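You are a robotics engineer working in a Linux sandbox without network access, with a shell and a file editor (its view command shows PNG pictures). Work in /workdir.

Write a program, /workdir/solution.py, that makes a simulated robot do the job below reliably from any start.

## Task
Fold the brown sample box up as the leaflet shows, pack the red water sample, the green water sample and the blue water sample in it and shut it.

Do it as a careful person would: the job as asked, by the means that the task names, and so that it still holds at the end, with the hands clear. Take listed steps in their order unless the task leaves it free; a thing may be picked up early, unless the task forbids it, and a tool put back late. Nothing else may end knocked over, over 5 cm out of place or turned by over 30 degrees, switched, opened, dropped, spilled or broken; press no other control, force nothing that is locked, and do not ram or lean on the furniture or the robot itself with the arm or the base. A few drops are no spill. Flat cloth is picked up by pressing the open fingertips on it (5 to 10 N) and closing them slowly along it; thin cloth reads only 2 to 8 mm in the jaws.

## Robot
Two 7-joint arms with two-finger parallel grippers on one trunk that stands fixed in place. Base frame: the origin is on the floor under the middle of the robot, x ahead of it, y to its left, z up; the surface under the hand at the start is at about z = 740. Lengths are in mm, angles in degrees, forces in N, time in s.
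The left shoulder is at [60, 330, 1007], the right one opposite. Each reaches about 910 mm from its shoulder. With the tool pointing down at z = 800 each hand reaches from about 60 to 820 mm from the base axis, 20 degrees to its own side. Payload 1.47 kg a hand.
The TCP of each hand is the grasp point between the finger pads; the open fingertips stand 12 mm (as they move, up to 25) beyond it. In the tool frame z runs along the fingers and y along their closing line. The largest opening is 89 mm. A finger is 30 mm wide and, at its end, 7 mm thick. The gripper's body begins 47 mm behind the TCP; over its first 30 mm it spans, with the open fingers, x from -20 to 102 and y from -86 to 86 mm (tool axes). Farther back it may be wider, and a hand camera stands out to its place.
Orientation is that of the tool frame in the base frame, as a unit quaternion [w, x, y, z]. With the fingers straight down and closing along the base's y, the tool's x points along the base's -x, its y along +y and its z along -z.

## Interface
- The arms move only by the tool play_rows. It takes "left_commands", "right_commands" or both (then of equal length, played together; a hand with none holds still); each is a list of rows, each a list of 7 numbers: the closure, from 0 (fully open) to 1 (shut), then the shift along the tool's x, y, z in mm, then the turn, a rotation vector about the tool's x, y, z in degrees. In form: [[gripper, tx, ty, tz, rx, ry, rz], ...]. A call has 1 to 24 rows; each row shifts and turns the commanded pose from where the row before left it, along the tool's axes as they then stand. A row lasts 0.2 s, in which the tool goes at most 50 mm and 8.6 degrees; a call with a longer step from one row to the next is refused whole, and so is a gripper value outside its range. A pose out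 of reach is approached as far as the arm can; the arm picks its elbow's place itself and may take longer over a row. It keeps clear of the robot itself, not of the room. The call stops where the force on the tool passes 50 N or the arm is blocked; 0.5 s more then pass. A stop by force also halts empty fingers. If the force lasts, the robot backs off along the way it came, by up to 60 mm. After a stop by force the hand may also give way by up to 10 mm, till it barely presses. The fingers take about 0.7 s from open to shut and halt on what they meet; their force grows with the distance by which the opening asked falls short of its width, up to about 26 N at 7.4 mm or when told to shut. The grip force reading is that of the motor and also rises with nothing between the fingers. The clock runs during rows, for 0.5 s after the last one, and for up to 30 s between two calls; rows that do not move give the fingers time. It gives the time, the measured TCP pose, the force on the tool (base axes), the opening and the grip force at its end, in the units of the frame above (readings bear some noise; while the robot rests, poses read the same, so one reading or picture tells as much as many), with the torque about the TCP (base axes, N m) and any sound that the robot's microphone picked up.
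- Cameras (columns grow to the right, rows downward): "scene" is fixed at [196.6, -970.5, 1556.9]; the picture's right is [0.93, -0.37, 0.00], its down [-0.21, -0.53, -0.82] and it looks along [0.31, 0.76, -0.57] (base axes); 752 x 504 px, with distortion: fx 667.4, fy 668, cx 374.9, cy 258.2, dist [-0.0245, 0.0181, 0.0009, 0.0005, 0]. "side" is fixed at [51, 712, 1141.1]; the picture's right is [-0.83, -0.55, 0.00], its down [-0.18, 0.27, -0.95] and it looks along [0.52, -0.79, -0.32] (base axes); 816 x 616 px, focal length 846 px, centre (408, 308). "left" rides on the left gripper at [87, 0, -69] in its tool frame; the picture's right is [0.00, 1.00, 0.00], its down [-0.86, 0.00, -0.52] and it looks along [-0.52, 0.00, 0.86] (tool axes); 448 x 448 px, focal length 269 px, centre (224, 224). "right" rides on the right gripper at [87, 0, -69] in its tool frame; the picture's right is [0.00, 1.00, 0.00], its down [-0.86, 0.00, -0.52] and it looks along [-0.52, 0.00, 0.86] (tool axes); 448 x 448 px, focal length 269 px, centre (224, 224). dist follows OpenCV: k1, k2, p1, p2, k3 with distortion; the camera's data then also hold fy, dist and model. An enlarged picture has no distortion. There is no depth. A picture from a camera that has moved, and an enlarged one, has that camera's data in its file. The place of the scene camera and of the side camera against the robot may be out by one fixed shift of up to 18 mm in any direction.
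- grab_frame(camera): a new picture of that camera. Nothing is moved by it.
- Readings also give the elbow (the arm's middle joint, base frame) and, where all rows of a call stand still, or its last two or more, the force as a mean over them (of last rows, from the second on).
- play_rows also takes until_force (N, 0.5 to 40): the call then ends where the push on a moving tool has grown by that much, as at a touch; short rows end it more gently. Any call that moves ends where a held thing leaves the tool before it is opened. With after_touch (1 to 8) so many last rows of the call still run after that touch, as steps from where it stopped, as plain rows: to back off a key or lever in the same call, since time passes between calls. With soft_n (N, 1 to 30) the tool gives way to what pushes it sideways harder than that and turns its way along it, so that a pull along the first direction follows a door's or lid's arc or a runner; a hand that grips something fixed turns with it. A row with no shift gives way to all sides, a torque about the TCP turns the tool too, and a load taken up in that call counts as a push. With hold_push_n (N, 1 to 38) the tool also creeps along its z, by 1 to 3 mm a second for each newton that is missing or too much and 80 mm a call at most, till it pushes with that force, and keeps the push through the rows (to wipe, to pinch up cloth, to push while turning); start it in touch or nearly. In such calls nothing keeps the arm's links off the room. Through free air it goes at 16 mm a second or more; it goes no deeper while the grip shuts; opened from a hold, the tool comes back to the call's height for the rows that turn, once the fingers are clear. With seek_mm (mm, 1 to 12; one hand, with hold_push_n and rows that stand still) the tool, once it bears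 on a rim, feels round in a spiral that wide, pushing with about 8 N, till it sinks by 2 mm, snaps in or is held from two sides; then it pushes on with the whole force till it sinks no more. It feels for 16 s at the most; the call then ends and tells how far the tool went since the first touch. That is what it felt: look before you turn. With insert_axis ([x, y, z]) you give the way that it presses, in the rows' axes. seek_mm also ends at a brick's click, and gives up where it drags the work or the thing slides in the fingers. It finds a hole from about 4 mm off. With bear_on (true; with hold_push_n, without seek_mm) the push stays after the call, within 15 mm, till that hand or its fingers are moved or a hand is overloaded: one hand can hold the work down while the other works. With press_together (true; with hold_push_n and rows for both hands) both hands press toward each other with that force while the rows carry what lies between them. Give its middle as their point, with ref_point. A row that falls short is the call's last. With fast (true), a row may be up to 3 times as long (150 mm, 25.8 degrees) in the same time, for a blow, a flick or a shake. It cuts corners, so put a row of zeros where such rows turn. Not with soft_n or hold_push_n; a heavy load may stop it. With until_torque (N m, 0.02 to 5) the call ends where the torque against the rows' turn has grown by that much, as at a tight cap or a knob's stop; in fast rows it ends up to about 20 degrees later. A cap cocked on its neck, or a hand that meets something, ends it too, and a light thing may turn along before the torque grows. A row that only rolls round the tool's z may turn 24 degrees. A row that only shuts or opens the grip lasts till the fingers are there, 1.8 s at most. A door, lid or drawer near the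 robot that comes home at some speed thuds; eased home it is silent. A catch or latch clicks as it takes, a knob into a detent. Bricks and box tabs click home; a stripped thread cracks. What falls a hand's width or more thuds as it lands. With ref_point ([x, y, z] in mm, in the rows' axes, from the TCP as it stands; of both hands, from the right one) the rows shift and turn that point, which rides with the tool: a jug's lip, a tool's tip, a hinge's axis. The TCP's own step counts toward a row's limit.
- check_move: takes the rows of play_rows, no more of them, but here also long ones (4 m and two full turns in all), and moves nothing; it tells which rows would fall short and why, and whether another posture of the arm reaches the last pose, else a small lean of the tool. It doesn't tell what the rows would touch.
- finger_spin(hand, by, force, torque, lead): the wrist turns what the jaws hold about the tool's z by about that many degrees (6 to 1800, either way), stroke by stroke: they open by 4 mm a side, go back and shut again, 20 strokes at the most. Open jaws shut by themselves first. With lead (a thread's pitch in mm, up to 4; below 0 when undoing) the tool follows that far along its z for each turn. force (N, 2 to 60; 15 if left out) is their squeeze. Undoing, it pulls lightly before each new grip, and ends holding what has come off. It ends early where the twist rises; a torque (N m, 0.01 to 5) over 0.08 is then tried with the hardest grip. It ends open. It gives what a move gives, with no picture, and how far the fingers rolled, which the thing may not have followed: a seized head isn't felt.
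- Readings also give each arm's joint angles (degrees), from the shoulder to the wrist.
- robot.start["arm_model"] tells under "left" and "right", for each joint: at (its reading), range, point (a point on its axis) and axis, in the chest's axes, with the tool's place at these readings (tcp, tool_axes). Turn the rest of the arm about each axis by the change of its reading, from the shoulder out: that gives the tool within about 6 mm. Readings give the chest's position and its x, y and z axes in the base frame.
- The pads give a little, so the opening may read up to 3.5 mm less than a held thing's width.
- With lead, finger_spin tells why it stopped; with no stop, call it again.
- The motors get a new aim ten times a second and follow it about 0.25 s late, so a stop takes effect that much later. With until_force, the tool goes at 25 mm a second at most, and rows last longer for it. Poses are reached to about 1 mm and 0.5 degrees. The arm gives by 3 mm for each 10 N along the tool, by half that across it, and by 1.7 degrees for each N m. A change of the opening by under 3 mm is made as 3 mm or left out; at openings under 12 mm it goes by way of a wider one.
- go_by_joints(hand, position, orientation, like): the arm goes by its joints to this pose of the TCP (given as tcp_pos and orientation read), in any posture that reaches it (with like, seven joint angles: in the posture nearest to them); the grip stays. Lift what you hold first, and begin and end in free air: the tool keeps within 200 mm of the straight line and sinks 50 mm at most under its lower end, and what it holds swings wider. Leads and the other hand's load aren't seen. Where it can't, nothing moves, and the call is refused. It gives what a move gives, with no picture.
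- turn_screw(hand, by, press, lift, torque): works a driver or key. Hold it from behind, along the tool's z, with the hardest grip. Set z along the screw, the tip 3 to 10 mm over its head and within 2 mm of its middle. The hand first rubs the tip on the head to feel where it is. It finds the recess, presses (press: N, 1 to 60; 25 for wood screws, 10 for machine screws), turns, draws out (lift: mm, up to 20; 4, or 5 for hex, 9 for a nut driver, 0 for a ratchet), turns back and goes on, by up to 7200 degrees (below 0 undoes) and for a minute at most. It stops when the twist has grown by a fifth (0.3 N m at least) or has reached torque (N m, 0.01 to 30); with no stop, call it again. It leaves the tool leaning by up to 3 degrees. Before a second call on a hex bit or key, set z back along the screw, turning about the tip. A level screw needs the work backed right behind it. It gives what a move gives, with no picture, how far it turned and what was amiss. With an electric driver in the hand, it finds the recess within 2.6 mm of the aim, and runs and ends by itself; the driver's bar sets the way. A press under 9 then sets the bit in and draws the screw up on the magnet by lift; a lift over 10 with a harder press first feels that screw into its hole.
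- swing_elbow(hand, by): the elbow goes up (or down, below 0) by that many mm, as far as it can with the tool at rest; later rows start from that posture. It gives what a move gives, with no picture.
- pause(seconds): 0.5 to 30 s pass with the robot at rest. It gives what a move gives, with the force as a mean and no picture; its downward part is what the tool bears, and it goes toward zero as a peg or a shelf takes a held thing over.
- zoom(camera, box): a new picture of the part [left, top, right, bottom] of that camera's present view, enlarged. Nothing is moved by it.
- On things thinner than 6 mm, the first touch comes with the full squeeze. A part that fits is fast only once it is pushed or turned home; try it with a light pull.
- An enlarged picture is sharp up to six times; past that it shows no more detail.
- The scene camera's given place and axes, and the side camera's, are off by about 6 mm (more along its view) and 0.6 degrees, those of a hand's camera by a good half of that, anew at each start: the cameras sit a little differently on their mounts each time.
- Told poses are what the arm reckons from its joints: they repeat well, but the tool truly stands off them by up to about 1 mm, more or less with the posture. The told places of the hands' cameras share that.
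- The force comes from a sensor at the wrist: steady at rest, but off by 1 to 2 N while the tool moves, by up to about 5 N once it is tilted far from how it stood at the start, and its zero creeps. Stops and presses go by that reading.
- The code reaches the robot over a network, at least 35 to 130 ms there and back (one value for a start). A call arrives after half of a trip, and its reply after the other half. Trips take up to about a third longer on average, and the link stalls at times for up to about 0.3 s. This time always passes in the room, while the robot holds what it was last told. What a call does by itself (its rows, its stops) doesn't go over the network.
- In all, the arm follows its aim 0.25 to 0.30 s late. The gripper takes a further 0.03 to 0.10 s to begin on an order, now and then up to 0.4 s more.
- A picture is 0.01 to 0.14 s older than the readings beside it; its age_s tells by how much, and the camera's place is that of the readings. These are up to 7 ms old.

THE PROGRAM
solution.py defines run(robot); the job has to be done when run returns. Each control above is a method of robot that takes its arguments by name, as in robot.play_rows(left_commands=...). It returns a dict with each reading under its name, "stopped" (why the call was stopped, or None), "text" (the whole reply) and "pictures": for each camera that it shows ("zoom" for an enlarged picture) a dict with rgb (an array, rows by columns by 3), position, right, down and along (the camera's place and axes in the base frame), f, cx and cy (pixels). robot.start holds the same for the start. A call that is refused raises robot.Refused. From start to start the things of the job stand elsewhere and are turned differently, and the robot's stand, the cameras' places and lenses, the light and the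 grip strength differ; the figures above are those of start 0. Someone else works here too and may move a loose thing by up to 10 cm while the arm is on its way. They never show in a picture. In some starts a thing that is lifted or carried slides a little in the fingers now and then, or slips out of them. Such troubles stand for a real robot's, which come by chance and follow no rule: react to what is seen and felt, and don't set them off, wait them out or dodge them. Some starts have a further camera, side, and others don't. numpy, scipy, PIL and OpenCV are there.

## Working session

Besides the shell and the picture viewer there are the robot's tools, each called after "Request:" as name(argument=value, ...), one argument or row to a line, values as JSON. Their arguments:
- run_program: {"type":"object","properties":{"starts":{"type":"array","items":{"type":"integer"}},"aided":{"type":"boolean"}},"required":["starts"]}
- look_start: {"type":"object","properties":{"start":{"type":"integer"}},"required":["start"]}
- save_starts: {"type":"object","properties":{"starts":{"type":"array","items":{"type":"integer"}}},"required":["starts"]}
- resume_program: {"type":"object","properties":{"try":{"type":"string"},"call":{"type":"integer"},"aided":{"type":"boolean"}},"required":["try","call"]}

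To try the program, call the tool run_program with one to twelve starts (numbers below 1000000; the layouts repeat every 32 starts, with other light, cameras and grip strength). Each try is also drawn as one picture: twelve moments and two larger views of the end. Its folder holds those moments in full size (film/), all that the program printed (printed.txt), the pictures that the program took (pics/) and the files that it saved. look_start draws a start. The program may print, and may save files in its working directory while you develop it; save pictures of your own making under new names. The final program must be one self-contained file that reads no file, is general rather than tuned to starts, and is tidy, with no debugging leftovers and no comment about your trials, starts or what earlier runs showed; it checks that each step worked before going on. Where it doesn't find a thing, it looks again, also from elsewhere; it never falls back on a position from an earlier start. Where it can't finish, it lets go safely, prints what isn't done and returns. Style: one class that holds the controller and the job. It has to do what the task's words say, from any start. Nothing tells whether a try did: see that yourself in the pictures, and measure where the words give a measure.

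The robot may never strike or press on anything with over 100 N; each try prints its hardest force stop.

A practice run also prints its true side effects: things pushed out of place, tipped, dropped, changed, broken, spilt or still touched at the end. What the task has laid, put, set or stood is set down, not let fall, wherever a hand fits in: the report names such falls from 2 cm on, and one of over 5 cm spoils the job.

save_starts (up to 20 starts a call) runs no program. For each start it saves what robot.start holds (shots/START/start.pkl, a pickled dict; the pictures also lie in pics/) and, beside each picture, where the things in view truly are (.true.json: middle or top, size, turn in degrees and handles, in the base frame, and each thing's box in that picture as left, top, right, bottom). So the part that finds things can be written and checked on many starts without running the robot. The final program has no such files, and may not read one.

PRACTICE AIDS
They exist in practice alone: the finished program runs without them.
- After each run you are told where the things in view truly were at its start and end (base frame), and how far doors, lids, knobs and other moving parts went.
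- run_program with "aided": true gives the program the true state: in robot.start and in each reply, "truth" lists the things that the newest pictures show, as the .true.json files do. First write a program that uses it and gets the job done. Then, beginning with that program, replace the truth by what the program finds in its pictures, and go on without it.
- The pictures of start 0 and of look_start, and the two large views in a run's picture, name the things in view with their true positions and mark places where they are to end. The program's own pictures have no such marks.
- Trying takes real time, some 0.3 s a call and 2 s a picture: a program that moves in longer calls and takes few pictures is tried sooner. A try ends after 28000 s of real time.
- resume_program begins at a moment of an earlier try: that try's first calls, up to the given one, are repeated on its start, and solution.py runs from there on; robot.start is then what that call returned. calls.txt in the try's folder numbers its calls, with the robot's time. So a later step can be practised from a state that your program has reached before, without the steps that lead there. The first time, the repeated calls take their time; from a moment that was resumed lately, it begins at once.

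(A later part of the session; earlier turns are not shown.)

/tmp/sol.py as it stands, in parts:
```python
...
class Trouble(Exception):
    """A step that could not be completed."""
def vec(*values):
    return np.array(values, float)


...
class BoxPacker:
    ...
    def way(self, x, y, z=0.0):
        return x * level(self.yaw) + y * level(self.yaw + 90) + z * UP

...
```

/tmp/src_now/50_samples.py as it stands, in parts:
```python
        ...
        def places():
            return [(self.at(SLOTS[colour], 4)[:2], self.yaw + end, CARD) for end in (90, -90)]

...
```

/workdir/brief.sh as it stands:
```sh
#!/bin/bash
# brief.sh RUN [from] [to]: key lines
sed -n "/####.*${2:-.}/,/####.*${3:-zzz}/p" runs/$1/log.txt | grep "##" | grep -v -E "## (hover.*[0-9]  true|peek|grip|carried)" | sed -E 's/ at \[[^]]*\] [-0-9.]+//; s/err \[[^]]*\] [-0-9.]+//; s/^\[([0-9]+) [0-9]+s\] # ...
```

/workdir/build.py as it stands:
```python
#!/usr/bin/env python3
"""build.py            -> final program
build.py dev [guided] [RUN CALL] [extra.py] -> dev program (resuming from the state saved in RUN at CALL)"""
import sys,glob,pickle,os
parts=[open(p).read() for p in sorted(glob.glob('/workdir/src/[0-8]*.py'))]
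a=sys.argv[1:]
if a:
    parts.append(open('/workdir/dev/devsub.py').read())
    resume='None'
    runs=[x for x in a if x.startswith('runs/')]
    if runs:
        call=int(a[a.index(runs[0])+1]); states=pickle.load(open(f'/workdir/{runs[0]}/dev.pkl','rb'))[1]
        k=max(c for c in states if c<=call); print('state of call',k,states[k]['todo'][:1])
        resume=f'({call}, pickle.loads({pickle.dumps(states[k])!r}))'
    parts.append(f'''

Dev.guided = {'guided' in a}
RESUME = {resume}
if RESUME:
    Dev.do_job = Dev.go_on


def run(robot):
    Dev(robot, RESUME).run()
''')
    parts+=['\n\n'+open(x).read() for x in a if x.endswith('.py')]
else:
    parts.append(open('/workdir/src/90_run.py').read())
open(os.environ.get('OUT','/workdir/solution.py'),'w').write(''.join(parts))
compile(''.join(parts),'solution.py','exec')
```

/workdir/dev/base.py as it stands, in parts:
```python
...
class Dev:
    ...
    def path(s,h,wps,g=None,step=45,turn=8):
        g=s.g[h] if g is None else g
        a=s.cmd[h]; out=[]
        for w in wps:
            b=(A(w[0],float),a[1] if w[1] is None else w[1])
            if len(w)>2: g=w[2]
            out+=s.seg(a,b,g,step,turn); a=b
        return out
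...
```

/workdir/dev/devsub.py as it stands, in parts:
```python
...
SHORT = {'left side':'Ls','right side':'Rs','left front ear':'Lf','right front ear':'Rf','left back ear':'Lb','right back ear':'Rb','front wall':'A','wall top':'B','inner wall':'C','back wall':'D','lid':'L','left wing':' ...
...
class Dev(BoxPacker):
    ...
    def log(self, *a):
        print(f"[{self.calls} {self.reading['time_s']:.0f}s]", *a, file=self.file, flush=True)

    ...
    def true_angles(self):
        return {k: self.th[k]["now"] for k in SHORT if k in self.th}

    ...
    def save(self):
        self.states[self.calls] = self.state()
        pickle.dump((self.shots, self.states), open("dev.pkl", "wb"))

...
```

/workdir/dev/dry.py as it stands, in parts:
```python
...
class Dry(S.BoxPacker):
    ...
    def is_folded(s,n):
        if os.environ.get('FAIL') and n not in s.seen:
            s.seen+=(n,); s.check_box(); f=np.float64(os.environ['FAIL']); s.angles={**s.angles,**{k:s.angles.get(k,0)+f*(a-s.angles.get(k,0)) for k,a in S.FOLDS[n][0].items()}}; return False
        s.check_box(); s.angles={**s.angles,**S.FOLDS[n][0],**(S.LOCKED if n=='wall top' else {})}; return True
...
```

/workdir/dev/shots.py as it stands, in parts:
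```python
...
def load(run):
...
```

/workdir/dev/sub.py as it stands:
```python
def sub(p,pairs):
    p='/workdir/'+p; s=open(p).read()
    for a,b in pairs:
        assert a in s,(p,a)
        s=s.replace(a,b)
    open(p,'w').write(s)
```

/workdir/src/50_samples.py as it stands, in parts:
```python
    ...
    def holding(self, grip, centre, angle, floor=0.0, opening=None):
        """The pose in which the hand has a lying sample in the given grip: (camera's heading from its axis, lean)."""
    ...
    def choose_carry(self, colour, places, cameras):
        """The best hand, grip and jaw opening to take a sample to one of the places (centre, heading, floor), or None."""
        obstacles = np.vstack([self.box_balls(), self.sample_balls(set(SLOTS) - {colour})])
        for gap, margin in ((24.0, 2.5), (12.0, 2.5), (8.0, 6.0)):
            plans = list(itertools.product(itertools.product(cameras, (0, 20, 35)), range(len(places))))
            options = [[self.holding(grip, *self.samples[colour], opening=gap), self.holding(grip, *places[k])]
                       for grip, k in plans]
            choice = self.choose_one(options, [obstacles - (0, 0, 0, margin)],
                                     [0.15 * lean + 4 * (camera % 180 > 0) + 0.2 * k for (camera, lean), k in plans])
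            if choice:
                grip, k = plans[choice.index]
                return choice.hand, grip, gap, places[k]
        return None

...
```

Request:
run_program(
  starts=[3101,3102,3095,3083,3075,3081],
  aided=true,
)

```text
start 3101: the program ran to its end; ended at 954 s after 516 calls; force stops 0; side effects: sample blue was dropped, not set down; blue water sample was let fall 5 cm into its place; picture: runs/064_start3101/film.png
truly, at the start (base frame, mm): brown sample box middle [603.0, -154.0, 741.0], turned 57.0 degrees; red water sample middle [514.0, -333.0, 754.0], turned 54.0 degrees; brown sample box inside top [602.0, -153.0, 743.0], turned 57.0 degrees; green water sample middle [385.0, -238.0, 754.0], turned 107.0 degrees; blue water sample middle [696.0, 67.0, 754.0], turned -54.0 degrees; brown sample box right lid wing middle [507.0, 18.0, 741.0], turned to 0.0 degrees (shut 90.0, open 0.0); brown sample box lid middle [459.0, -61.0, 741.0], turned to -0.0 degrees (shut 90.0, open 0.0); brown sample box lid flap middle [393.0, -19.0, 741.0], turned to 0.0 degrees (shut 90.0, open 0.0); brown sample box right back ear middle [585.0, -20.0, 741.0], turned to 0.0 degrees (shut 90.0, open 0.0); brown sample box back wall middle [529.0, -106.0, 741.0], turned to -0.0 degrees (shut 90.0, open 0.0); brown sample box left side middle [547.0, -241.0, 741.0], turned to 0.0 degrees (shut 90.0, open 0.0); brown sample box left back ear middle [474.0, -193.0, 741.0], turned to 0.0 degrees (shut 90.0, open 0.0); brown sample box left lid wing middle [406.0, -138.0, 741.0], turned to 0.0 degrees (shut 90.0, open 0.0); brown sample box left front ear middle [623.0, -289.0, 741.0], turned to -0.0 degrees (shut 90.0, open 0.0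); brown sample box right side middle [659.0, -67.0, 741.0], turned to 0.0 degrees (shut 90.0, open 0.0); brown sample box front wall middle [677.0, -202.0, 741.0], turned to -0.0 degrees (shut 90.0, open 0.0)
truly, at the end (base frame, mm): brown sample box middle [492.0, -220.0, 741.0], turned 1.0 degrees; red water sample middle [446.0, -215.0, 757.0], turned 91.0 degrees; brown sample box inside top [492.0, -219.0, 743.0], turned 1.0 degrees; green water sample middle [492.0, -218.0, 757.0], turned 92.0 degrees; blue water sample middle [540.0, -216.0, 757.0], turned -92.0 degrees; brown sample box left front ear middle [439.0, -285.0, 763.0], turned to 89.6 degrees (shut 90.0, open 0.0); brown sample box wall top middle [493.0, -284.0, 785.0], turned to 90.4 degrees (shut 90.0, open 0.0); brown sample box left side middle [411.0, -222.0, 763.0], turned to 90.5 degrees (shut 90.0, open 0.0); brown sample box left lid wing middle [415.0, -216.0, 765.0], turned to 89.5 degrees (shut 90.0, open 0.0); brown sample box front wall middle [493.0, -287.0, 763.0], turned to 89.3 degrees (shut 90.0, open 0.0); brown sample box inner wall middle [493.0, -280.0, 763.0], turned to 88.9 degrees (shut 90.0, open 0.0); brown sample box lid flap middle [493.0, -276.0, 761.0], turned to 83.6 degrees (shut 90.0, open 0.0); brown sample box lid middle [492.0, -213.0, 781.0], turned to 95.5 degrees (shut 90.0, open 0.0); brown sample box right front ear middle [548.0, -283.0, 763.0], turned to 89.5 degrees (shut 90.0, open 0.0); brown sample box left back ear middle [434.0, -158.0, 763.0], turned to 89.4 degrees (shut 90.0, open 0.0); brown sample box back wall middle [491.0, -153.0, 763.0], turned to 87.3 degrees (shut 90.0, open 0.0)
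truly, parts that move: brown sample box right lid wing turns from 90 (shut) to 0 (open) degrees: 0 at the start, 0 to 157.4 on the way, 92.8 at the end; brown sample box lid turns from 90 (shut) to 0 (open) degrees: -0 at the start, -0.4 to 95.5 on the way, 95.5 at the end; brown sample box lid flap turns from 90 (shut) to 0 (open) degrees: 0 at the start, 0 to 105.6 on the way, 83.6 at the end; brown sample box right back ear turns from 90 (shut) to 0 (open) degrees: 0 at the start, -27.9 to 158.3 on the way, 89.3 at the end; brown sample box back wall turns from 90 (shut) to 0 (open) degrees: -0 at the start, -0.9 to 90.6 on the way, 87.3 at the end; brown sample box left side turns from 90 (shut) to 0 (open) degrees: 0 at the start, 0 to 151.9 on the way, 90.5 at the end; brown sample box left back ear turns from 90 (shut) to 0 (open) degrees: 0 at the start, -50 to 156.9 on the way, 89.4 at the end; brown sample box left lid wing turns from 90 (shut) to 0 (open) degrees: 0 at the start, 0 to 158.9 on the way, 89.5 at the end
While trying to fold the right side: a hand does not get to its place.
While trying to fold the front wall: the box has been moved.
While trying to pack the blue sample: the sample has slipped out.
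While trying to fold the lid: the box has been moved.
The box is folded, packed and shut.

start 3102: the program ran to its end; ended at 1228 s after 619 calls; force stops 0; side effects: none; picture: runs/064_start3102/film.png
truly, at the start (base frame, mm): brown sample box middle [394.0, -27.0, 741.0], turned -82.0 degrees; red water sample middle [396.0, -197.0, 754.0], turned 141.0 degrees; brown sample box inside top [395.0, -27.0, 743.0], turned -82.0 degrees; green water sample middle [544.0, -186.0, 754.0], turned -24.0 degrees; blue water sample middle [418.0, 200.0, 754.0], turned -65.0 degrees; brown sample box left back ear middle [466.0, 87.0, 741.0], turned to 0.0 degrees (shut 90.0, open 0.0); brown sample box left side middle [379.0, 75.0, 741.0], turned to 0.0 degrees (shut 90.0, open 0.0); brown sample box left lid wing middle [553.0, 89.0, 741.0], turned to 0.0 degrees (shut 90.0, open 0.0); brown sample box left front ear middle [290.0, 62.0, 741.0], turned to -0.0 degrees (shut 90.0, open 0.0); brown sample box back wall middle [481.0, -15.0, 741.0], turned to -0.0 degrees (shut 90.0, open 0.0); brown sample box right side middle [408.0, -129.0, 741.0], turned to 0.0 degrees (shut 90.0, open 0.0); brown sample box right front ear middle [319.0, -142.0, 741.0], turned to -0.0 degrees (shut 90.0, open 0.0); brown sample box right back ear middle [495.0, -117.0, 741.0], turned to 0.0 degrees (shut 90.0, open 0.0); brown sample box lid middle [563.0, -3.0, 741.0], turned to -0.0 degrees (shut 90.0, open 0.0); brown sample box front wall middle [306.0, -39.0, 741.0], turned to -0.0 degrees (shut 90.0, open 0.0); brown sample box wall top middle [282.0, -43.0, 741.0], turned to -0.0 degrees (shut 90.0, open 0.0)
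truly, at the end (base frame, mm): brown sample box middle [382.0, -32.0, 741.0], turned -121.0 degrees; red water sample middle [407.0, 9.0, 757.0], turned 149.0 degrees; brown sample box inside top [383.0, -33.0, 743.0], turned -121.0 degrees; green water sample middle [384.0, -29.0, 757.0], turned -28.0 degrees; blue water sample middle [362.0, -72.0, 757.0], turned -32.0 degrees; brown sample box right lid wing middle [346.0, -99.0, 786.0], turned to 93.8 degrees (shut 90.0, open 0.0); brown sample box right side middle [340.0, -102.0, 763.0], turned to 90.7 degrees (shut 90.0, open 0.0); brown sample box right back ear middle [407.0, -113.0, 763.0], turned to 89.3 degrees (shut 90.0, open 0.0); brown sample box lid middle [391.0, -37.0, 801.0], turned to 79.2 degrees (shut 90.0, open 0.0); brown sample box right front ear middle [300.0, -46.0, 763.0], turned to 89.6 degrees (shut 90.0, open 0.0); brown sample box left front ear middle [355.0, 47.0, 763.0], turned to 89.6 degrees (shut 90.0, open 0.0); brown sample box back wall middle [441.0, -67.0, 763.0], turned to 85.3 degrees (shut 90.0, open 0.0)
truly, parts that move: brown sample box left back ear turns from 90 (shut) to 0 (open) degrees: 0 at the start, -64.9 to 157.8 on the way, 89.3 at the end; brown sample box left side turns from 90 (shut) to 0 (open) degrees: 0 at the start, 0 to 156.4 on the way, 90.9 at the end; brown sample box left lid wing turns from 90 (shut) to 0 (open) degrees: 0 at the start, 0 to 158 on the way, 90.6 at the end; brown sample box left front ear turns from 90 (shut) to 0 (open) degrees: -0 at the start, -64.9 to 162.4 on the way, 89.6 at the end; brown sample box back wall turns from 90 (shut) to 0 (open) degrees: -0 at the start, -0.5 to 90.6 on the way, 85.3 at the end; brown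 sample box right side turns from 90 (shut) to 0 (open) degrees: 0 at the start, 0 to 156.8 on the way, 90.7 at the end; brown sample box right front ear turns from 90 (shut) to 0 (open) degrees: -0 at the start, -66.2 to 162 on the way, 89.6 at the end; brown sample box right back ear turns from 90 (shut) to 0 (open) degrees: 0 at the start, -66.2 to 160.4 on the way, 89.3 at the end
While trying to fold the left side: the box has been moved.
While trying to fold the flap: the box has been moved.
While trying to pack the green sample: something is in the way of the green sample.
While trying to pack the blue sample: the sample has slipped out.
While trying to fold the back wall: the box has been moved.
While trying to fold the lid: the hands cannot both reach the lid.
While trying to fold the lid: the hands cannot both reach the lid.
While trying to fold the lid: the hands cannot both reach the lid.
While trying to fold the lid: the hands cannot both reach the lid.
Stopped: could not fold the lid. Not done: folding the lid.

start 3095: the program ran to its end; ended at 1243 s after 655 calls; force stops 0; side effects: green water sample was let fall 5 cm into its place; picture: runs/064_start3095/film.png
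truly, at the start (base frame, mm): brown sample box middle [351.0, -26.0, 741.0], turned -97.0 degrees; red water sample middle [399.0, -200.0, 754.0], turned -112.0 degrees; brown sample box inside top [352.0, -26.0, 743.0], turned -97.0 degrees; green water sample middle [515.0, -211.0, 754.0], turned 136.0 degrees; blue water sample middle [393.0, 228.0, 754.0], turned 174.0 degrees; brown sample box left back ear middle [450.0, 65.0, 741.0], turned to 0.0 degrees (shut 90.0, open 0.0); brown sample box left lid wing middle [535.0, 45.0, 741.0], turned to 0.0 degrees (shut 90.0, open 0.0); brown sample box right lid wing middle [512.0, -140.0, 741.0], turned to 0.0 degrees (shut 90.0, open 0.0); brown sample box left side middle [363.0, 76.0, 741.0], turned to 0.0 degrees (shut 90.0, open 0.0); brown sample box lid middle [521.0, -47.0, 741.0], turned to -0.0 degrees (shut 90.0, open 0.0); brown sample box back wall middle [438.0, -37.0, 741.0], turned to -0.0 degrees (shut 90.0, open 0.0); brown sample box right back ear middle [425.0, -139.0, 741.0], turned to 0.0 degrees (shut 90.0, open 0.0); brown sample box lid flap middle [598.0, -56.0, 741.0], turned to 0.0 degrees (shut 90.0, open 0.0); box leaflet middle [779.0, 131.0, 873.0], turned -88.0 degrees; brown sample box left front ear middle [273.0, 87.0, 741.0], turned to -0.0 degrees (shut 90.0, open 0.0); brown sample box right side middle [338.0, -128.0, 741.0], turned to 0.0 degrees (shut 90.0, open 0.0)
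truly, at the end (base frame, mm): brown sample box middle [398.0, -64.0, 741.0], turned -32.0 degrees; red water sample middle [361.0, -35.0, 757.0], turned 57.0 degrees; brown sample box inside top [399.0, -63.0, 743.0], turned -32.0 degrees; green water sample middle [400.0, -53.0, 757.0], turned -122.0 degrees; blue water sample middle [438.0, -84.0, 757.0], turned 58.0 degrees; brown sample box wall top middle [364.0, -118.0, 784.0], turned to 91.4 degrees (shut 90.0, open 0.0); brown sample box right front ear middle [411.0, -147.0, 763.0], turned to 89.6 degrees (shut 90.0, open 0.0); brown sample box front wall middle [363.0, -121.0, 763.0], turned to 89.3 degrees (shut 90.0, open 0.0); brown sample box inner wall middle [366.0, -115.0, 763.0], turned to 87.9 degrees (shut 90.0, open 0.0); brown sample box lid flap middle [369.0, -111.0, 763.0], turned to 84.2 degrees (shut 90.0, open 0.0); brown sample box left front ear middle [318.0, -90.0, 763.0], turned to 89.6 degrees (shut 90.0, open 0.0); brown sample box right side middle [467.0, -107.0, 763.0], turned to 90.5 degrees (shut 90.0, open 0.0); brown sample box right lid wing middle [465.0, -100.0, 766.0], turned to 94.7 degrees (shut 90.0, open 0.0); brown sample box lid middle [402.0, -58.0, 782.0], turned to 94.9 degrees (shut 90.0, open 0.0)
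truly, parts that move: brown sample box left back ear turns from 90 (shut) to 0 (open) degrees: 0 at the start, -65.5 to 159.9 on the way, 89.4 at the end; brown sample box left lid wing turns from 90 (shut) to 0 (open) degrees: 0 at the start, 0 to 160.9 on the way, 90.1 at the end; brown sample box right lid wing turns from 90 (shut) to 0 (open) degrees: 0 at the start, 0 to 160.7 on the way, 94.7 at the end; brown sample box left side turns from 90 (shut) to 0 (open) degrees: 0 at the start, 0 to 156.5 on the way, 90.7 at the end; brown sample box lid turns from 90 (shut) to 0 (open) degrees: -0 at the start, -0.6 to 94.9 on the way, 94.9 at the end; brown sample box back wall turns from 90 (shut) to 0 (open) degrees: -0 at the start, -0.6 to 90.6 on the way, 87.2 at the end; brown sample box right back ear turns from 90 (shut) to 0 (open) degrees: 0 at the start, -32.9 to 157.3 on the way, 89.4 at the end; brown sample box lid flap turns from 90 (shut) to 0 (open) degrees: 0 at the start, 0 to 105.7 on the way, 84.2 at the end
While trying to fold the right side: the box has been moved.
While trying to fold the inner wall: the box has been moved.
While trying to fold the wall top: the inner wall binds.
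While trying to fold the wall top: the inner wall binds.
While trying to pack the green sample: the sample has slipped out.
While trying to fold the back wall: the box has been moved.
The box is folded, packed and shut.

start 3083: the program ran to its end; ended at 1037 s after 574 calls; force stops 0; side effects: none; picture: runs/064_start3083/film.png
truly, at the start (base frame, mm): brown sample box middle [501.0, -95.0, 741.0], turned -121.0 degrees; red water sample middle [390.0, -240.0, 754.0], turned 53.0 degrees; brown sample box inside top [502.0, -96.0, 743.0], turned -121.0 degrees; green water sample middle [521.0, -301.0, 754.0], turned -18.0 degrees; blue water sample middle [766.0, 16.0, 754.0], turned -127.0 degrees; brown sample box left front ear middle [477.0, 40.0, 741.0], turned to -0.0 degrees (shut 90.0, open 0.0); brown sample box inner wall middle [383.0, -24.0, 741.0], turned to -0.0 degrees (shut 90.0, open 0.0); brown sample box wall top middle [404.0, -36.0, 741.0], turned to -0.0 degrees (shut 90.0, open 0.0); brown sample box left side middle [554.0, -7.0, 741.0], turned to 0.0 degrees (shut 90.0, open 0.0); brown sample box front wall middle [425.0, -49.0, 741.0], turned to -0.0 degrees (shut 90.0, open 0.0); brown sample box right side middle [447.0, -183.0, 741.0], turned to 0.0 degrees (shut 90.0, open 0.0); brown sample box right front ear middle [370.0, -136.0, 741.0], turned to -0.0 degrees (shut 90.0, open 0.0); brown sample box left back ear middle [629.0, -52.0, 741.0], turned to 0.0 degrees (shut 90.0, open 0.0); brown sample box right back ear middle [522.0, -228.0, 741.0], turned to 0.0 degrees (shut 90.0, open 0.0); brown sample box back wall middle [576.0, -141.0, 741.0], turned to -0.0 degrees (shut 90.0, open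 0.0); brown sample box right lid wing middle [601.0, -265.0, 741.0], turned to 0.0 degrees (shut 90.0, open 0.0)
truly, at the end (base frame, mm): brown sample box middle [532.0, -96.0, 741.0], turned -30.0 degrees; red water sample middle [496.0, -72.0, 757.0], turned 62.0 degrees; brown sample box inside top [533.0, -95.0, 743.0], turned -30.0 degrees; green water sample middle [530.0, -93.0, 757.0], turned 62.0 degrees; blue water sample middle [576.0, -113.0, 757.0], turned 61.0 degrees; brown sample box wall top middle [501.0, -152.0, 785.0], turned to 81.9 degrees (shut 90.0, open 0.0); brown sample box left front ear middle [454.0, -125.0, 763.0], turned to 89.5 degrees (shut 90.0, open 0.0); brown sample box front wall middle [499.0, -155.0, 763.0], turned to 89.4 degrees (shut 90.0, open 0.0); brown sample box inner wall middle [503.0, -148.0, 764.0], turned to 97.1 degrees (shut 90.0, open 0.0); brown sample box lid flap middle [505.0, -145.0, 762.0], turned to 84.3 degrees (shut 90.0, open 0.0); brown sample box right front ear middle [548.0, -178.0, 763.0], turned to 89.6 degrees (shut 90.0, open 0.0)
truly, parts that move: brown sample box left front ear turns from 90 (shut) to 0 (open) degrees: -0 at the start, -32.2 to 158.2 on the way, 89.5 at the end; brown sample box inner wall turns from 90 (shut) to 0 (open) degrees: -0 at the start, -0 to 146 on the way, 97.1 at the end; brown sample box wall top turns from 90 (shut) to 0 (open) degrees: -0 at the start, -0 to 85 on the way, 81.9 at the end; brown sample box left side turns from 90 (shut) to 0 (open) degrees: 0 at the start, 0 to 147.5 on the way, 89.6 at the end; brown sample box front wall turns from 90 (shut) to 0 (open) degrees: -0 at the start, -0.1 to 91 on the way, 89.4 at the end; brown sample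 box right side turns from 90 (shut) to 0 (open) degrees: 0 at the start, 0 to 153.3 on the way, 90.7 at the end; brown sample box right front ear turns from 90 (shut) to 0 (open) degrees: -0 at the start, -54.6 to 162.7 on the way, 89.6 at the end; brown sample box left back ear turns from 90 (shut) to 0 (open) degrees: 0 at the start, -32.1 to 157.6 on the way, 89.5 at the end
While trying to fold the left side: the box has been moved.
While trying to fold the right wing: the box has been moved.
While trying to pack the red sample: the sample has slipped out.
While trying to pack the green sample: something is in the way of the green sample.
While trying to fold the lid: the box has been moved.
The box is folded, packed and shut.

start 3075: the program ran to its end; ended at 1261 s after 685 calls; force stops 0; side effects: sample box on the floor; sample red on the floor; sample green on the floor; picture: runs/064_start3075/film.png
truly, at the start (base frame, mm): brown sample box middle [411.0, -29.0, 741.0], turned -90.0 degrees; red water sample middle [525.0, -215.0, 754.0], turned 37.0 degrees; brown sample box inside top [412.0, -29.0, 743.0], turned -90.0 degrees; green water sample middle [722.0, -172.0, 754.0], turned 161.0 degrees; blue water sample middle [650.0, 210.0, 754.0], turned 4.0 degrees; brown sample box right back ear middle [498.0, -132.0, 741.0], turned to 0.0 degrees (shut 90.0, open 0.0); brown sample box left lid wing middle [585.0, 64.0, 741.0], turned to 0.0 degrees (shut 90.0, open 0.0); brown sample box left back ear middle [498.0, 74.0, 741.0], turned to 0.0 degrees (shut 90.0, open 0.0); brown sample box right side middle [411.0, -132.0, 741.0], turned to 0.0 degrees (shut 90.0, open 0.0); brown sample box right lid wing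 middle [585.0, -122.0, 741.0], turned to 0.0 degrees (shut 90.0, open 0.0); brown sample box lid middle [582.0, -29.0, 741.0], turned to -0.0 degrees (shut 90.0, open 0.0); brown sample box left side middle [411.0, 74.0, 741.0], turned to 0.0 degrees (shut 90.0, open 0.0); brown sample box right front ear middle [320.0, -132.0, 741.0], turned to -0.0 degrees (shut 90.0, open 0.0); brown sample box back wall middle [499.0, -29.0, 741.0], turned to -0.0 degrees (shut 90.0, open 0.0); brown sample box lid flap middle [660.0, -29.0, 741.0], turned to 0.0 degrees (shut 90.0, open 0.0); brown sample box front wall middle [322.0, -29.0, 741.0], turned to -0.0 degrees (shut 90.0, open 0.0)
truly, at the end (base frame, mm): brown sample box middle [356.0, -344.0, 83.0], turned -90.0 degrees; red water sample middle [348.0, -416.0, 14.0], turned 39.0 degrees; green water sample middle [377.0, -555.0, 14.0], turned -133.0 degrees; blue water sample middle [371.0, -361.0, 17.0], turned 1.0 degrees
truly, parts that move: brown sample box right back ear turns from 90 (shut) to 0 (open) degrees: 0 at the start, -47.5 to 156.9 on the way, 90.2 at the end; brown sample box left lid wing turns from 90 (shut) to 0 (open) degrees: 0 at the start, 0 to 159.4 on the way, 89 at the end; brown sample box left back ear turns from 90 (shut) to 0 (open) degrees: 0 at the start, -68.4 to 160.9 on the way, 90.8 at the end; brown sample box right side turns from 90 (shut) to 0 (open) degrees: 0 at the start, 0 to 151.4 on the way, 91.5 at the end; brown sample box right lid wing turns from 90 (shut) to 0 (open) degrees: 0 at the start, 0 to 158.5 on the way, 88.8 at the end; brown sample box lid turns from 90 (shut) to 0 (open) degrees: -0 at the start, -0.4 to 87.7 on the way, 62.2 at the end; brown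 sample box left side turns from 90 (shut) to 0 (open) degrees: 0 at the start, 0 to 157.4 on the way, 91.6 at the end; brown sample box right front ear turns from 90 (shut) to 0 (open) degrees: -0 at the start, -47.6 to 163.3 on the way, 89.6 at the end
While trying to fold the right side: the box has been moved.
While trying to fold the front wall: the box has been moved.
While trying to pack the red sample: something is in the way of the red sample.
While trying to pack the blue sample: the sample has slipped out.
While trying to fold the back wall: the box has been moved.
Stopped: the box cannot be found. Not done: folding the lid.

start 3081: the program ran to its end; ended at 1033 s after 538 calls; force stops 0; side effects: none; picture: runs/064_start3081/film.png
truly, at the start (base frame, mm): brown sample box middle [584.0, 28.0, 741.0], turned -120.0 degrees; red water sample middle [480.0, -119.0, 754.0], turned 104.0 degrees; brown sample box inside top [586.0, 28.0, 743.0], turned -120.0 degrees; green water sample middle [604.0, -197.0, 754.0], turned -8.0 degrees; blue water sample middle [747.0, 159.0, 754.0], turned -120.0 degrees; brown sample box inner wall middle [465.0, 98.0, 741.0], turned to -0.0 degrees (shut 90.0, open 0.0); brown sample box wall top middle [486.0, 85.0, 741.0], turned to -0.0 degrees (shut 90.0, open 0.0); brown sample box left front ear middle [558.0, 163.0, 741.0], turned to -0.0 degrees (shut 90.0, open 0.0); brown sample box front wall middle [508.0, 73.0, 741.0], turned to -0.0 degrees (shut 90.0, open 0.0); brown sample box right front ear middle [454.0, -15.0, 741.0], turned to -0.0 degrees (shut 90.0, open 0.0); brown sample box right side middle [532.0, -61.0, 741.0], turned to 0.0 degrees (shut 90.0, open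 0.0); brown sample box right back ear middle [608.0, -105.0, 741.0], turned to 0.0 degrees (shut 90.0, open 0.0); brown sample box left side middle [636.0, 118.0, 741.0], turned to 0.0 degrees (shut 90.0, open 0.0); brown sample box right lid wing middle [688.0, -139.0, 741.0], turned to 0.0 degrees (shut 90.0, open 0.0); brown sample box left back ear middle [712.0, 73.0, 741.0], turned to 0.0 degrees (shut 90.0, open 0.0); brown sample box back wall middle [660.0, -16.0, 741.0], turned to -0.0 degrees (shut 90.0, open 0.0)
truly, at the end (base frame, mm): brown sample box middle [669.0, -247.0, 741.0], turned -169.0 degrees; red water sample middle [702.0, -198.0, 757.0], turned 11.0 degrees; brown sample box inside top [669.0, -249.0, 743.0], turned -169.0 degrees; green water sample middle [721.0, 280.0, 754.0], turned -5.0 degrees; blue water sample middle [747.0, 159.0, 754.0], turned -120.0 degrees; brown sample box right side middle [589.0, -262.0, 763.0], turned to 90.6 degrees (shut 90.0, open 0.0); brown sample box right lid wing middle [627.0, -432.0, 757.0], turned to 94.5 degrees (shut 90.0, open 0.0); brown sample box right back ear middle [625.0, -321.0, 763.0], turned to 87.6 degrees (shut 90.0, open 0.0); brown sample box right front ear middle [604.0, -195.0, 763.0], turned to 89.6 degrees (shut 90.0, open 0.0)
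truly, parts that move: brown sample box inner wall turns from 90 (shut) to 0 (open) degrees: -0 at the start, -0 to 143.4 on the way, 99.3 at the end; brown sample box wall top turns from 90 (shut) to 0 (open) degrees: -0 at the start, -0 to 88.7 on the way, 79.6 at the end; brown sample box left front ear turns from 90 (shut) to 0 (open) degrees: -0 at the start, -27.9 to 163.3 on the way, 89.5 at the end; brown sample box front wall turns from 90 (shut) to 0 (open) degrees: -0 at the start, -0.2 to 91.2 on the way, 89.4 at the end; brown sample box right front ear turns from 90 (shut) to 0 (open) degrees: -0 at the start, -57.1 to 160.3 on the way, 89.6 at the end; brown sample box right side turns from 90 (shut) to 0 (open) degrees: 0 at the start, 0 to 153.9 on the way, 90.6 at the end; brown sample box right back ear turns from 90 (shut) to 0 (open) degrees: 0 at the start, -57 to 157.3 on the way, 87.6 at the end; brown sample box left side turns from 90 (shut) to 0 (open) degrees: 0 at the start, 0 to 146.3 on the way, 89.8 at the end
While trying to fold the right front ear: the box has been moved.
While trying to pack the red sample: the sample has slipped out.
While trying to pack the red sample: the red sample is not between the fingers.
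While trying to pack the red sample: the sample has slipped out.
Stopped: the box cannot be found. Not done: folding the back wall, folding the lid, packing the red sample, packing the green sample, packing the blue sample.
```

```bash
cd /workdir; W=150 ./brief.sh 064_start3075 "fold the lid" | tr ';' '\n' | grep -v -E "^$|UNTWIST" | cut -c1-170 | sed -E 's/Ls=.*C=[0-9]+//' | head -40; echo ------; W=200 ./brief.sh 064_start3102 "fold the lid" | tr ';' '\n' | grep -v -E "^$|UNTWIST" | sed -E 's/Ls=.*C=[0-9]+//' | head -8
```

```text
492 lid
492 FAULT tuck
495 agreement 0.7 0.5 -0.0
496 pair 23 left 1 right 0
512 STOP row 3 (left hand): the held thing left the tool
 the commanded pose is now the measured one
523 check3 0.39 D=52 L=50 true  D=51 L=51 Lw=90 Rw=94 F=32
526 agreement 0.55 0.6 -0.0
527 pair 23 left 1 right 0
557 check3 0.37 D=53 L=51 true  D=52 L=52 Lw=89 Rw=92 F=44
560 agreement 0.49 1.3 -0.2
561 pair 15 left 1 right 0
589 check3 0.34 D=54 L=51 true  D=52 L=52 Lw=89 Rw=90 F=51
592 agreement 0.56 12.4 -1.9
595 check1 0.31 true  D=52 L=52 Lw=89 Rw=90 F=51
597 pair 7 left 1 right 0
628 check3 0.32 D=47 L=55 true  D=52 L=51 Lw=90 Rw=90 F=49
631 agreement 0.59 17.0 -2.0
638 check1 0.31 VISION-OFF true  D=52 L=51 Lw=90 Rw=90 F=49
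639 hover VISION-OFF true  D=52 L=51 Lw=90 Rw=90 F=49
640 pair 5 left 1 right 0
646 SOUND heard: thud, thud
662 LOST -0.22
667 LOST -0.23
670 LOST -0.23
673 LOST -0.24
680 LOST -0.23
683 LOST -0.24
683 CRASH Traceback (most recent call last):
685 END ['lid']
------
527 lid
530 agreement 0.67 5.0 0.8
535 check1 0.39 true  D=49 L=22 Lw=91 Rw=94 F=59
537 pair 15 right 1 left 0
567 check3 0.39 D=86 L=82 true  D=85 L=79 Lw=91 Rw=94 F=88
567 TROUBLE the hands cannot both reach the lid
578 check3 0.40 D=86 L=81 true  D=85 L=79 Lw=91 Rw=94 F=88
578 TROUBLE the hands cannot both reach the lid
```

```bash
cd /workdir && W=150 ./brief.sh 064_start3081 "pack the red" | tr ';' '\n' | grep -v -E "^$|UNTWIST" | sed -E 's/true Ls=.*//; s/np.float64//g' | cut -c1-130 | head -40
```

```text
366 pack the red sample
366 carry red (([621.2, 178.1]), (-15.0)) -> (([664.6, 31.2]), (-120.41586557910429))
375 FAULT slip 0.5
376 TROUBLE the sample has slipped out
386 check3 0.38 
386 carry red (([643.5, 89.8]), (-11.0)) -> (([665. , 34.4]), (-120.40463522648682))
386 carry red (([643.5, 89.8]), (-11.0)) -> (([ 660., -280.]), 4.763641690726178)
391 STOP row 1 (right hand): the held thing left the tool
 the commanded pose is now the measured one
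391 TROUBLE the red sample is not between the fingers
403 check3 0.38 
403 carry red (([657.4, 78.5]), (-21.0)) -> (([642.5, 38.8]), (-116.95389398848985))
403 carry red (([657.4, 78.5]), (-21.0)) -> (([ 660., -280.]), 4.763641690726178)
415 carry red (([ 660., -280.]), 4.763641690726178) -> (([642.5, 38.8]), (-116.95389398848985))
431 LOST -0.17
435 LOST -0.16
450 check5 0.36 
450 carry red (([630.7, 26.4]), (60.0)) -> (([587.5, 37.7]), (152.89088244715703))
450 carry red (([630.7, 26.4]), (60.0)) -> (([ 640., -160.]), 16.336042889718467)
462 carry red (([ 640., -160.]), 16.336042889718467) -> (([587.5, 37.7]), (152.89088244715703))
478 LOST -0.22
481 LOST -0.22
491 check5 0.37 
491 carry red (([583.8, 30.6]), (-30.0)) -> (([565.8, -5.2]), (242.71730134823508))
491 carry red (([583.8, 30.6]), (-30.0)) -> (([ 700., -180.]), 13.19061071220685)
504 carry red (([ 700., -180.]), 13.19061071220685) -> (([565.8, -5.2]), (242.71730134823508))
512 TROUBLE the sample has slipped out
521 LOST -0.28
524 LOST -0.28
527 LOST -0.28
530 LOST -0.28
533 LOST -0.28
536 LOST -0.28
536 CRASH Traceback (most recent call last):
538 END ['back wall', 'lid']
```

```bash
cd /workdir && awk '/^\[49[6-9] /,/^\[51[5] /' runs/064_start3075/log.txt | grep tip | sed -E 's/^\[([0-9]+) [0-9]+s\]/\1/; s/\[ +/[/g; s/  +/ /g; s/ w .*//' | cut -c1-100 | tail -19; echo; awk '/^\[56[2-9] /,/^\[580 /' runs/064_start3075/log.txt | grep tip | sed -E 's/^\[([0-9]+) [0-9]+s\]/\1/; s/\[ +/[/g; s/  +/ /g; s/ w .*//' | cut -c1-100; echo GOOD; awk '/fold the lid/,0' runs/063_start2075/log.txt | grep tip | sed -E 's/^\[([0-9]+) [0-9]+s\]/\1/; s/\[ +/[/g; s/  +/ /g; s/ w .*//' | sed -n 5,24p
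```

```text
499 14 l tip [-2.2 49.7 92.2] e [-2.1 -1. -0.9] F [0.5 0.3 1. ]
500 8 r tip [-0.9 -130.3 85.1] e [-0.9 -1.3 -0.4] F [-0.7 -0.8 -0.2]
502 6 l tip [-2.3 29.4 51.8] e [-2.3 -1.3 -0.4] F [-0.6 -0.2 2.5]
503 3 r tip [-0.5 -88.7 85.1] e [-0.5 0.1 -0.5] F [-0.7 -0.4 -0.8]
504 12 r tip [-0.2 -77.5 66.3] e [-0.3 -0.8 0.2] F [-0.3 -2.1 0.2]
505 1 l tip [-2.4 29.8 50.6] e [-2.4 -0.1 -0.2] F [0.9 1.1 0.6]
505 1 r tip [-0.5 -78.7 60.5] e [-0.5 -0.5 -0.4] F [-0.7 -1.8 0.3]
506 1 l tip [-2.9 28.3 48.9] e [-2.9 -0.7 -0.5] F [0.2 1.2 0. ]
506 1 r tip [-0.4 -79.9 55.2] e [-0.4 -0.4 -0.4] F [0.4 -2. 0.3]
507 1 l tip [-2.2 28.5 47.5] e [-2.2 0.2 -0.4] F [0.1 1. 0. ]
507 1 r tip [-0.2 -81.3 50.9] e [-0.2 -0.8 0.7] F [-0.5 -1.7 0.5]
508 4 r tip [0.3 -96.1 53.1] e [0.3 -0.6 -0.1] F [-0.3 -0.4 -0.6]
509 4 r tip [-1. -126. 92.8] e [-1. -0.5 -0.4] F [-0.1 -0.6 -0.5]
510 8 l tip [-1.2 24.2 42. ] e [-1.2 -0.9 4.6] F [-2.2 1.1 8.7]
512 10 l tip [-2.5 29.9 49.5] e [0. 0. 0.] F [0.5 -0.2 0.9]
513 7 l tip [-0.2 35.4 107. ] e [-0.2 0.2 0.9] F [0.4 0.1 0.7]
514 3 l tip [0. 35.7 204.8] e [-0. 0.4 0.4] F [0.1 -0.2 0.2]
514 3 r tip [-0.6 -125.5 200.9] e [-0.7 0. 0.2] F [0. -0.7 -0.9]
515 8 l tip [-123.6 195. 303.2] e [-0.5 0.2 0.3] F [0.2 -0.3 0.5]

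562 5 r tip [1.1 -1.5 38.9] e [1.1 0.7 -7.4] F [-2.2 -3.4 13.3]
563 5 l tip [0.1 198.6 105.8] e [0.1 0.7 0.7] F [0. -0.2 0.8]
564 14 l tip [1.3 53.8 96.4] e [1.3 2.8 2.8] F [0.2 2. 5.2]
565 8 r tip [-0.5 -130.2 86.1] e [-0.6 -1.3 0.5] F [-0.2 -0.3 -0.8]
567 6 l tip [0.2 32.1 53.7] e [0.3 1.4 1.4] F [-0.3 1.7 4.9]
568 3 r tip [-0.7 -89.5 85.9] e [-0.8 -0.7 0.3] F [-0.5 -1.8 0. ]
569 12 r tip [-0.6 -62.8 64.1] e [-0.6 -0.9 0.3] F [-0.7 -3.1 0.7]
570 1 l tip [-0.2 32.5 51.4] e [-0.2 2.6 0.3] F [0.2 2.9 1.3]
570 1 r tip [-0.6 -64.4 59.3] e [-0.6 -1.1 0.5] F [0.2 -3.6 1.4]
571 1 l tip [0.4 31.5 51.4] e [0.4 2.5 1.9] F [-0. 3.4 4.9]
571 1 r tip [-0.3 -64.7 54.3] e [-0.3 -0.1 0.6] F [-0.5 -1.5 2.4]
572 1 l tip [1.1 31.5 52.2] e [1.1 3.2 4. ] F [-1.3 5. 7.7]
572 1 r tip [-0.6 -67. 48.5] e [-0.6 -1.3 -0. ] F [-1.8 -2.9 1.2]
573 4 r tip [-0.6 -80.9 52.5] e [-0.7 -0.3 1. ] F [-0.4 -0.3 1.8]
574 4 r tip [-1.1 -111.4 91.9] e [-1.2 -0.7 0.4] F [-0.6 -0.6 -0.4]
575 8 l tip [1.8 28.7 42.9] e [1.7 3.6 5.7] F [-2.3 6.3 11. ]
577 10 l tip [-0.3 35.9 106.5] e [-0.3 0.6 0.1] F [0.5 -0.1 0.3]
578 3 l tip [-0.8 34.9 207. ] e [-0.7 -0.4 -1. ] F [0.3 -0.2 0.3]
578 3 r tip [-0.3 -109.9 204.3] e [-0.4 0.8 0.3] F [-0.2 -0.8 -0.6]
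579 8 l tip [-119.8 180.9 302.5] e [-0. 1.2 -0.4] F [0.5 -0.3 0.4]
579 8 r tip [72.3 -146.7 303.2] e [-0.6 1.2 0.3] F [-0.2 -0.4 -0.7]
GOOD
399 5 r tip [-0.4 197.7 104.8] e [-0.4 -0.2 -0.3] F [-1.2 -0.1 0.5]
400 14 r tip [-0.6 50.7 92.9] e [-0.7 -0. -0.3] F [-1.6 0.9 1.3]
401 8 l tip [1.4 -129.6 83.7] e [1.4 -0.7 -1.9] F [-0.9 0.4 0.4]
403 6 r tip [-0.6 29.8 51.6] e [-0.6 -0.9 -0.6] F [-1.5 -0.1 2. ]
404 3 l tip [0.3 -88. 85.7] e [0.3 0.8 0.1] F [-0.9 0.1 0. ]
405 12 l tip [0.5 -63.9 63.5] e [0.4 -2.1 -0.3] F [-2.3 -3.8 0.5]
406 1 r tip [-1.3 31.1 50.3] e [-1.3 1.2 -0.6] F [0.1 3.9 0.8]
406 1 l tip [0.2 -64.7 58.3] e [0.1 -1.4 -0.5] F [-1.9 -3.1 0. ]
407 1 r tip [-0.5 29.6 49.1] e [-0.5 0.5 -0.4] F [-0.6 3.3 0.7]
407 1 l tip [0.3 -66.1 53.8] e [0.2 -1.5 0.1] F [-1.3 -3.3 0.7]
408 1 r tip [-0.4 29.2 47.5] e [-0.4 0.9 -0.4] F [-0.8 2.7 -0.1]
408 1 l tip [0.4 -66.9 48.3] e [0.4 -1.3 -0.2] F [-1. -2.3 1.1]
409 4 l tip [0.7 -80.1 51.4] e [0.6 0.4 -0.1] F [-0.9 0.2 0.3]
410 4 l tip [1. -110.8 91.4] e [1. -0.3 -0.1] F [-1.1 0.4 -0.2]
411 8 r tip [-0.6 25.3 36.9] e [-0.6 0.1 0.3] F [-0.5 0.9 2.5]
413 10 r tip [-0.6 35.1 106.2] e [-0.6 -0.1 -0.2] F [-1. 0.6 0.6]
414 3 l tip [0.3 -110.9 201. ] e [0.4 -0.3 -0.5] F [-0.9 0.7 -0.2]
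414 3 r tip [-0.3 35.5 205.1] e [-0.3 0.3 -0.4] F [-1. 0.6 0.4]
415 6 l tip [20.6 -142.2 302.9] e [0.1 -0.4 0. ] F [-1.3 -0.4 -0.2]
415 6 r tip [17.4 237.8 302.4] e [-0.4 -0.4 -0.5] F [-1.1 0.5 0.4]
```

```bash
cd /workdir && cat > /tmp/e.py <<'E'
import sys; sys.path.insert(0,'/workdir/dev')
from sub import sub
sub('src/50_samples.py',[
('''            options = [[self.holding(grip, *self.samples[colour], opening=gap), self.holding(grip, *places[k])]
                       for grip, k in plans]
''','''            options = [[*(self.holding(grip, *self.samples[colour], opening=more) for more in (gap, 0.0)), self.holding(grip, *places[k])]
                       for grip, k in plans]
''')])
E
python3 /tmp/e.py
cat > exp/lidwatch.py <<'E'
class Watch(Dev):
    on = False

    def play(self, tracks, **o):
        stop = super().play(tracks, **o)
        if self.on:
            self.robot.grab_frame(camera="scene")
            a = self.true_angles()
            c = vec(*self.th["box"]["centre"][:2]) - self.centre
            self.log("## peek", " ".join(f"{SHORT[k]}={a.get(k, -1):.0f}" for k in ("back wall", "lid", "flap", "left wing", "right wing")), f"box {c @ self.way(1, 0)[:2]:.1f} {c @ self.way(0, 1)[:2]:.1f}")
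        return stop

    def bear_down(self, hand, force):
        super().bear_down(hand, force)
        self.on = True

    def stroke(self, hand, track):
        for k in range(0, len(track), 4 if self.on else 99):
            super().stroke(hand, track[k:k + (4 if self.on else 99)])

    def lift_off(self, hands, height=None):
        super().lift_off(hands, height)
        self.on = False

    def insist(self, what, attempt, done):
        self.save()
        self.log("#### ", what)
        attempt()
        if not done():
            raise Trouble("once")


def run(robot):
    Watch(robot, RESUME).run()
E
grep -n "^52[0-4] \|^ *52[0-4]\b" runs/064_start3075/calls.txt | head; python3 - <<'E'
import pickle
for run,call in (('064_start3075',523),('064_start3102',567)):
    sh,st=pickle.load(open(f'/workdir/runs/{run}/dev.pkl','rb'))
    nxt=next(s for s in sh if s['call']>call)
    base=st[max(c for c in st if c<=call)]
    st[call]={**base,**nxt['state']}
    print(run,st[call]['angles'],st[call]['centre'],st[call]['todo'])
    pickle.dump((sh,st),open(f'/workdir/runs/{run}/dev.pkl','wb'))
E
python3 build.py dev runs/064_start3075 523 exp/lidwatch.py
```

```text
520:520 927.7 s grab_frame
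521:521 934.3 s play_rows
522:522 934.4 s grab_frame
523:523 934.4 s grab_frame
524:524 942.1 s play_rows
064_start3075 {'left side': 90.0, 'left back ear': 90.0, 'right back ear': 90.0, 'left front ear': 90.0, 'right front ear': 90.0, 'right side': 90.0, 'wall top': 90.0, 'inner wall': 90.0, 'front wall': 90.0, 'left wing': np.float64(94.88299569092099), 'right wing': np.float64(95.31009108166269), 'flap': np.float64(30.302650609496506), 'back wall': np.float64(52.25901100303808), 'lid': np.float64(50.38137161963061)} [458.30533082 -56.79143377] ['lid']
064_start3102 {'right side': 90.0, 'left back ear': 90.0, 'right back ear': 90.0, 'left front ear': 90.0, 'right front ear': 90.0, 'left side': 90.0, 'wall top': 90.0, 'inner wall': 90.0, 'front wall': 90.0, 'left wing': np.float64(96.55356509929126), 'right wing': np.float64(100.4007879058153), 'flap': np.float64(68.9955119905549), 'back wall': np.float64(85.70680982136496), 'lid': np.float64(81.55254910429909)} [382.04810336 -31.36814172] ['lid']
state of call 523 ['lid']
```

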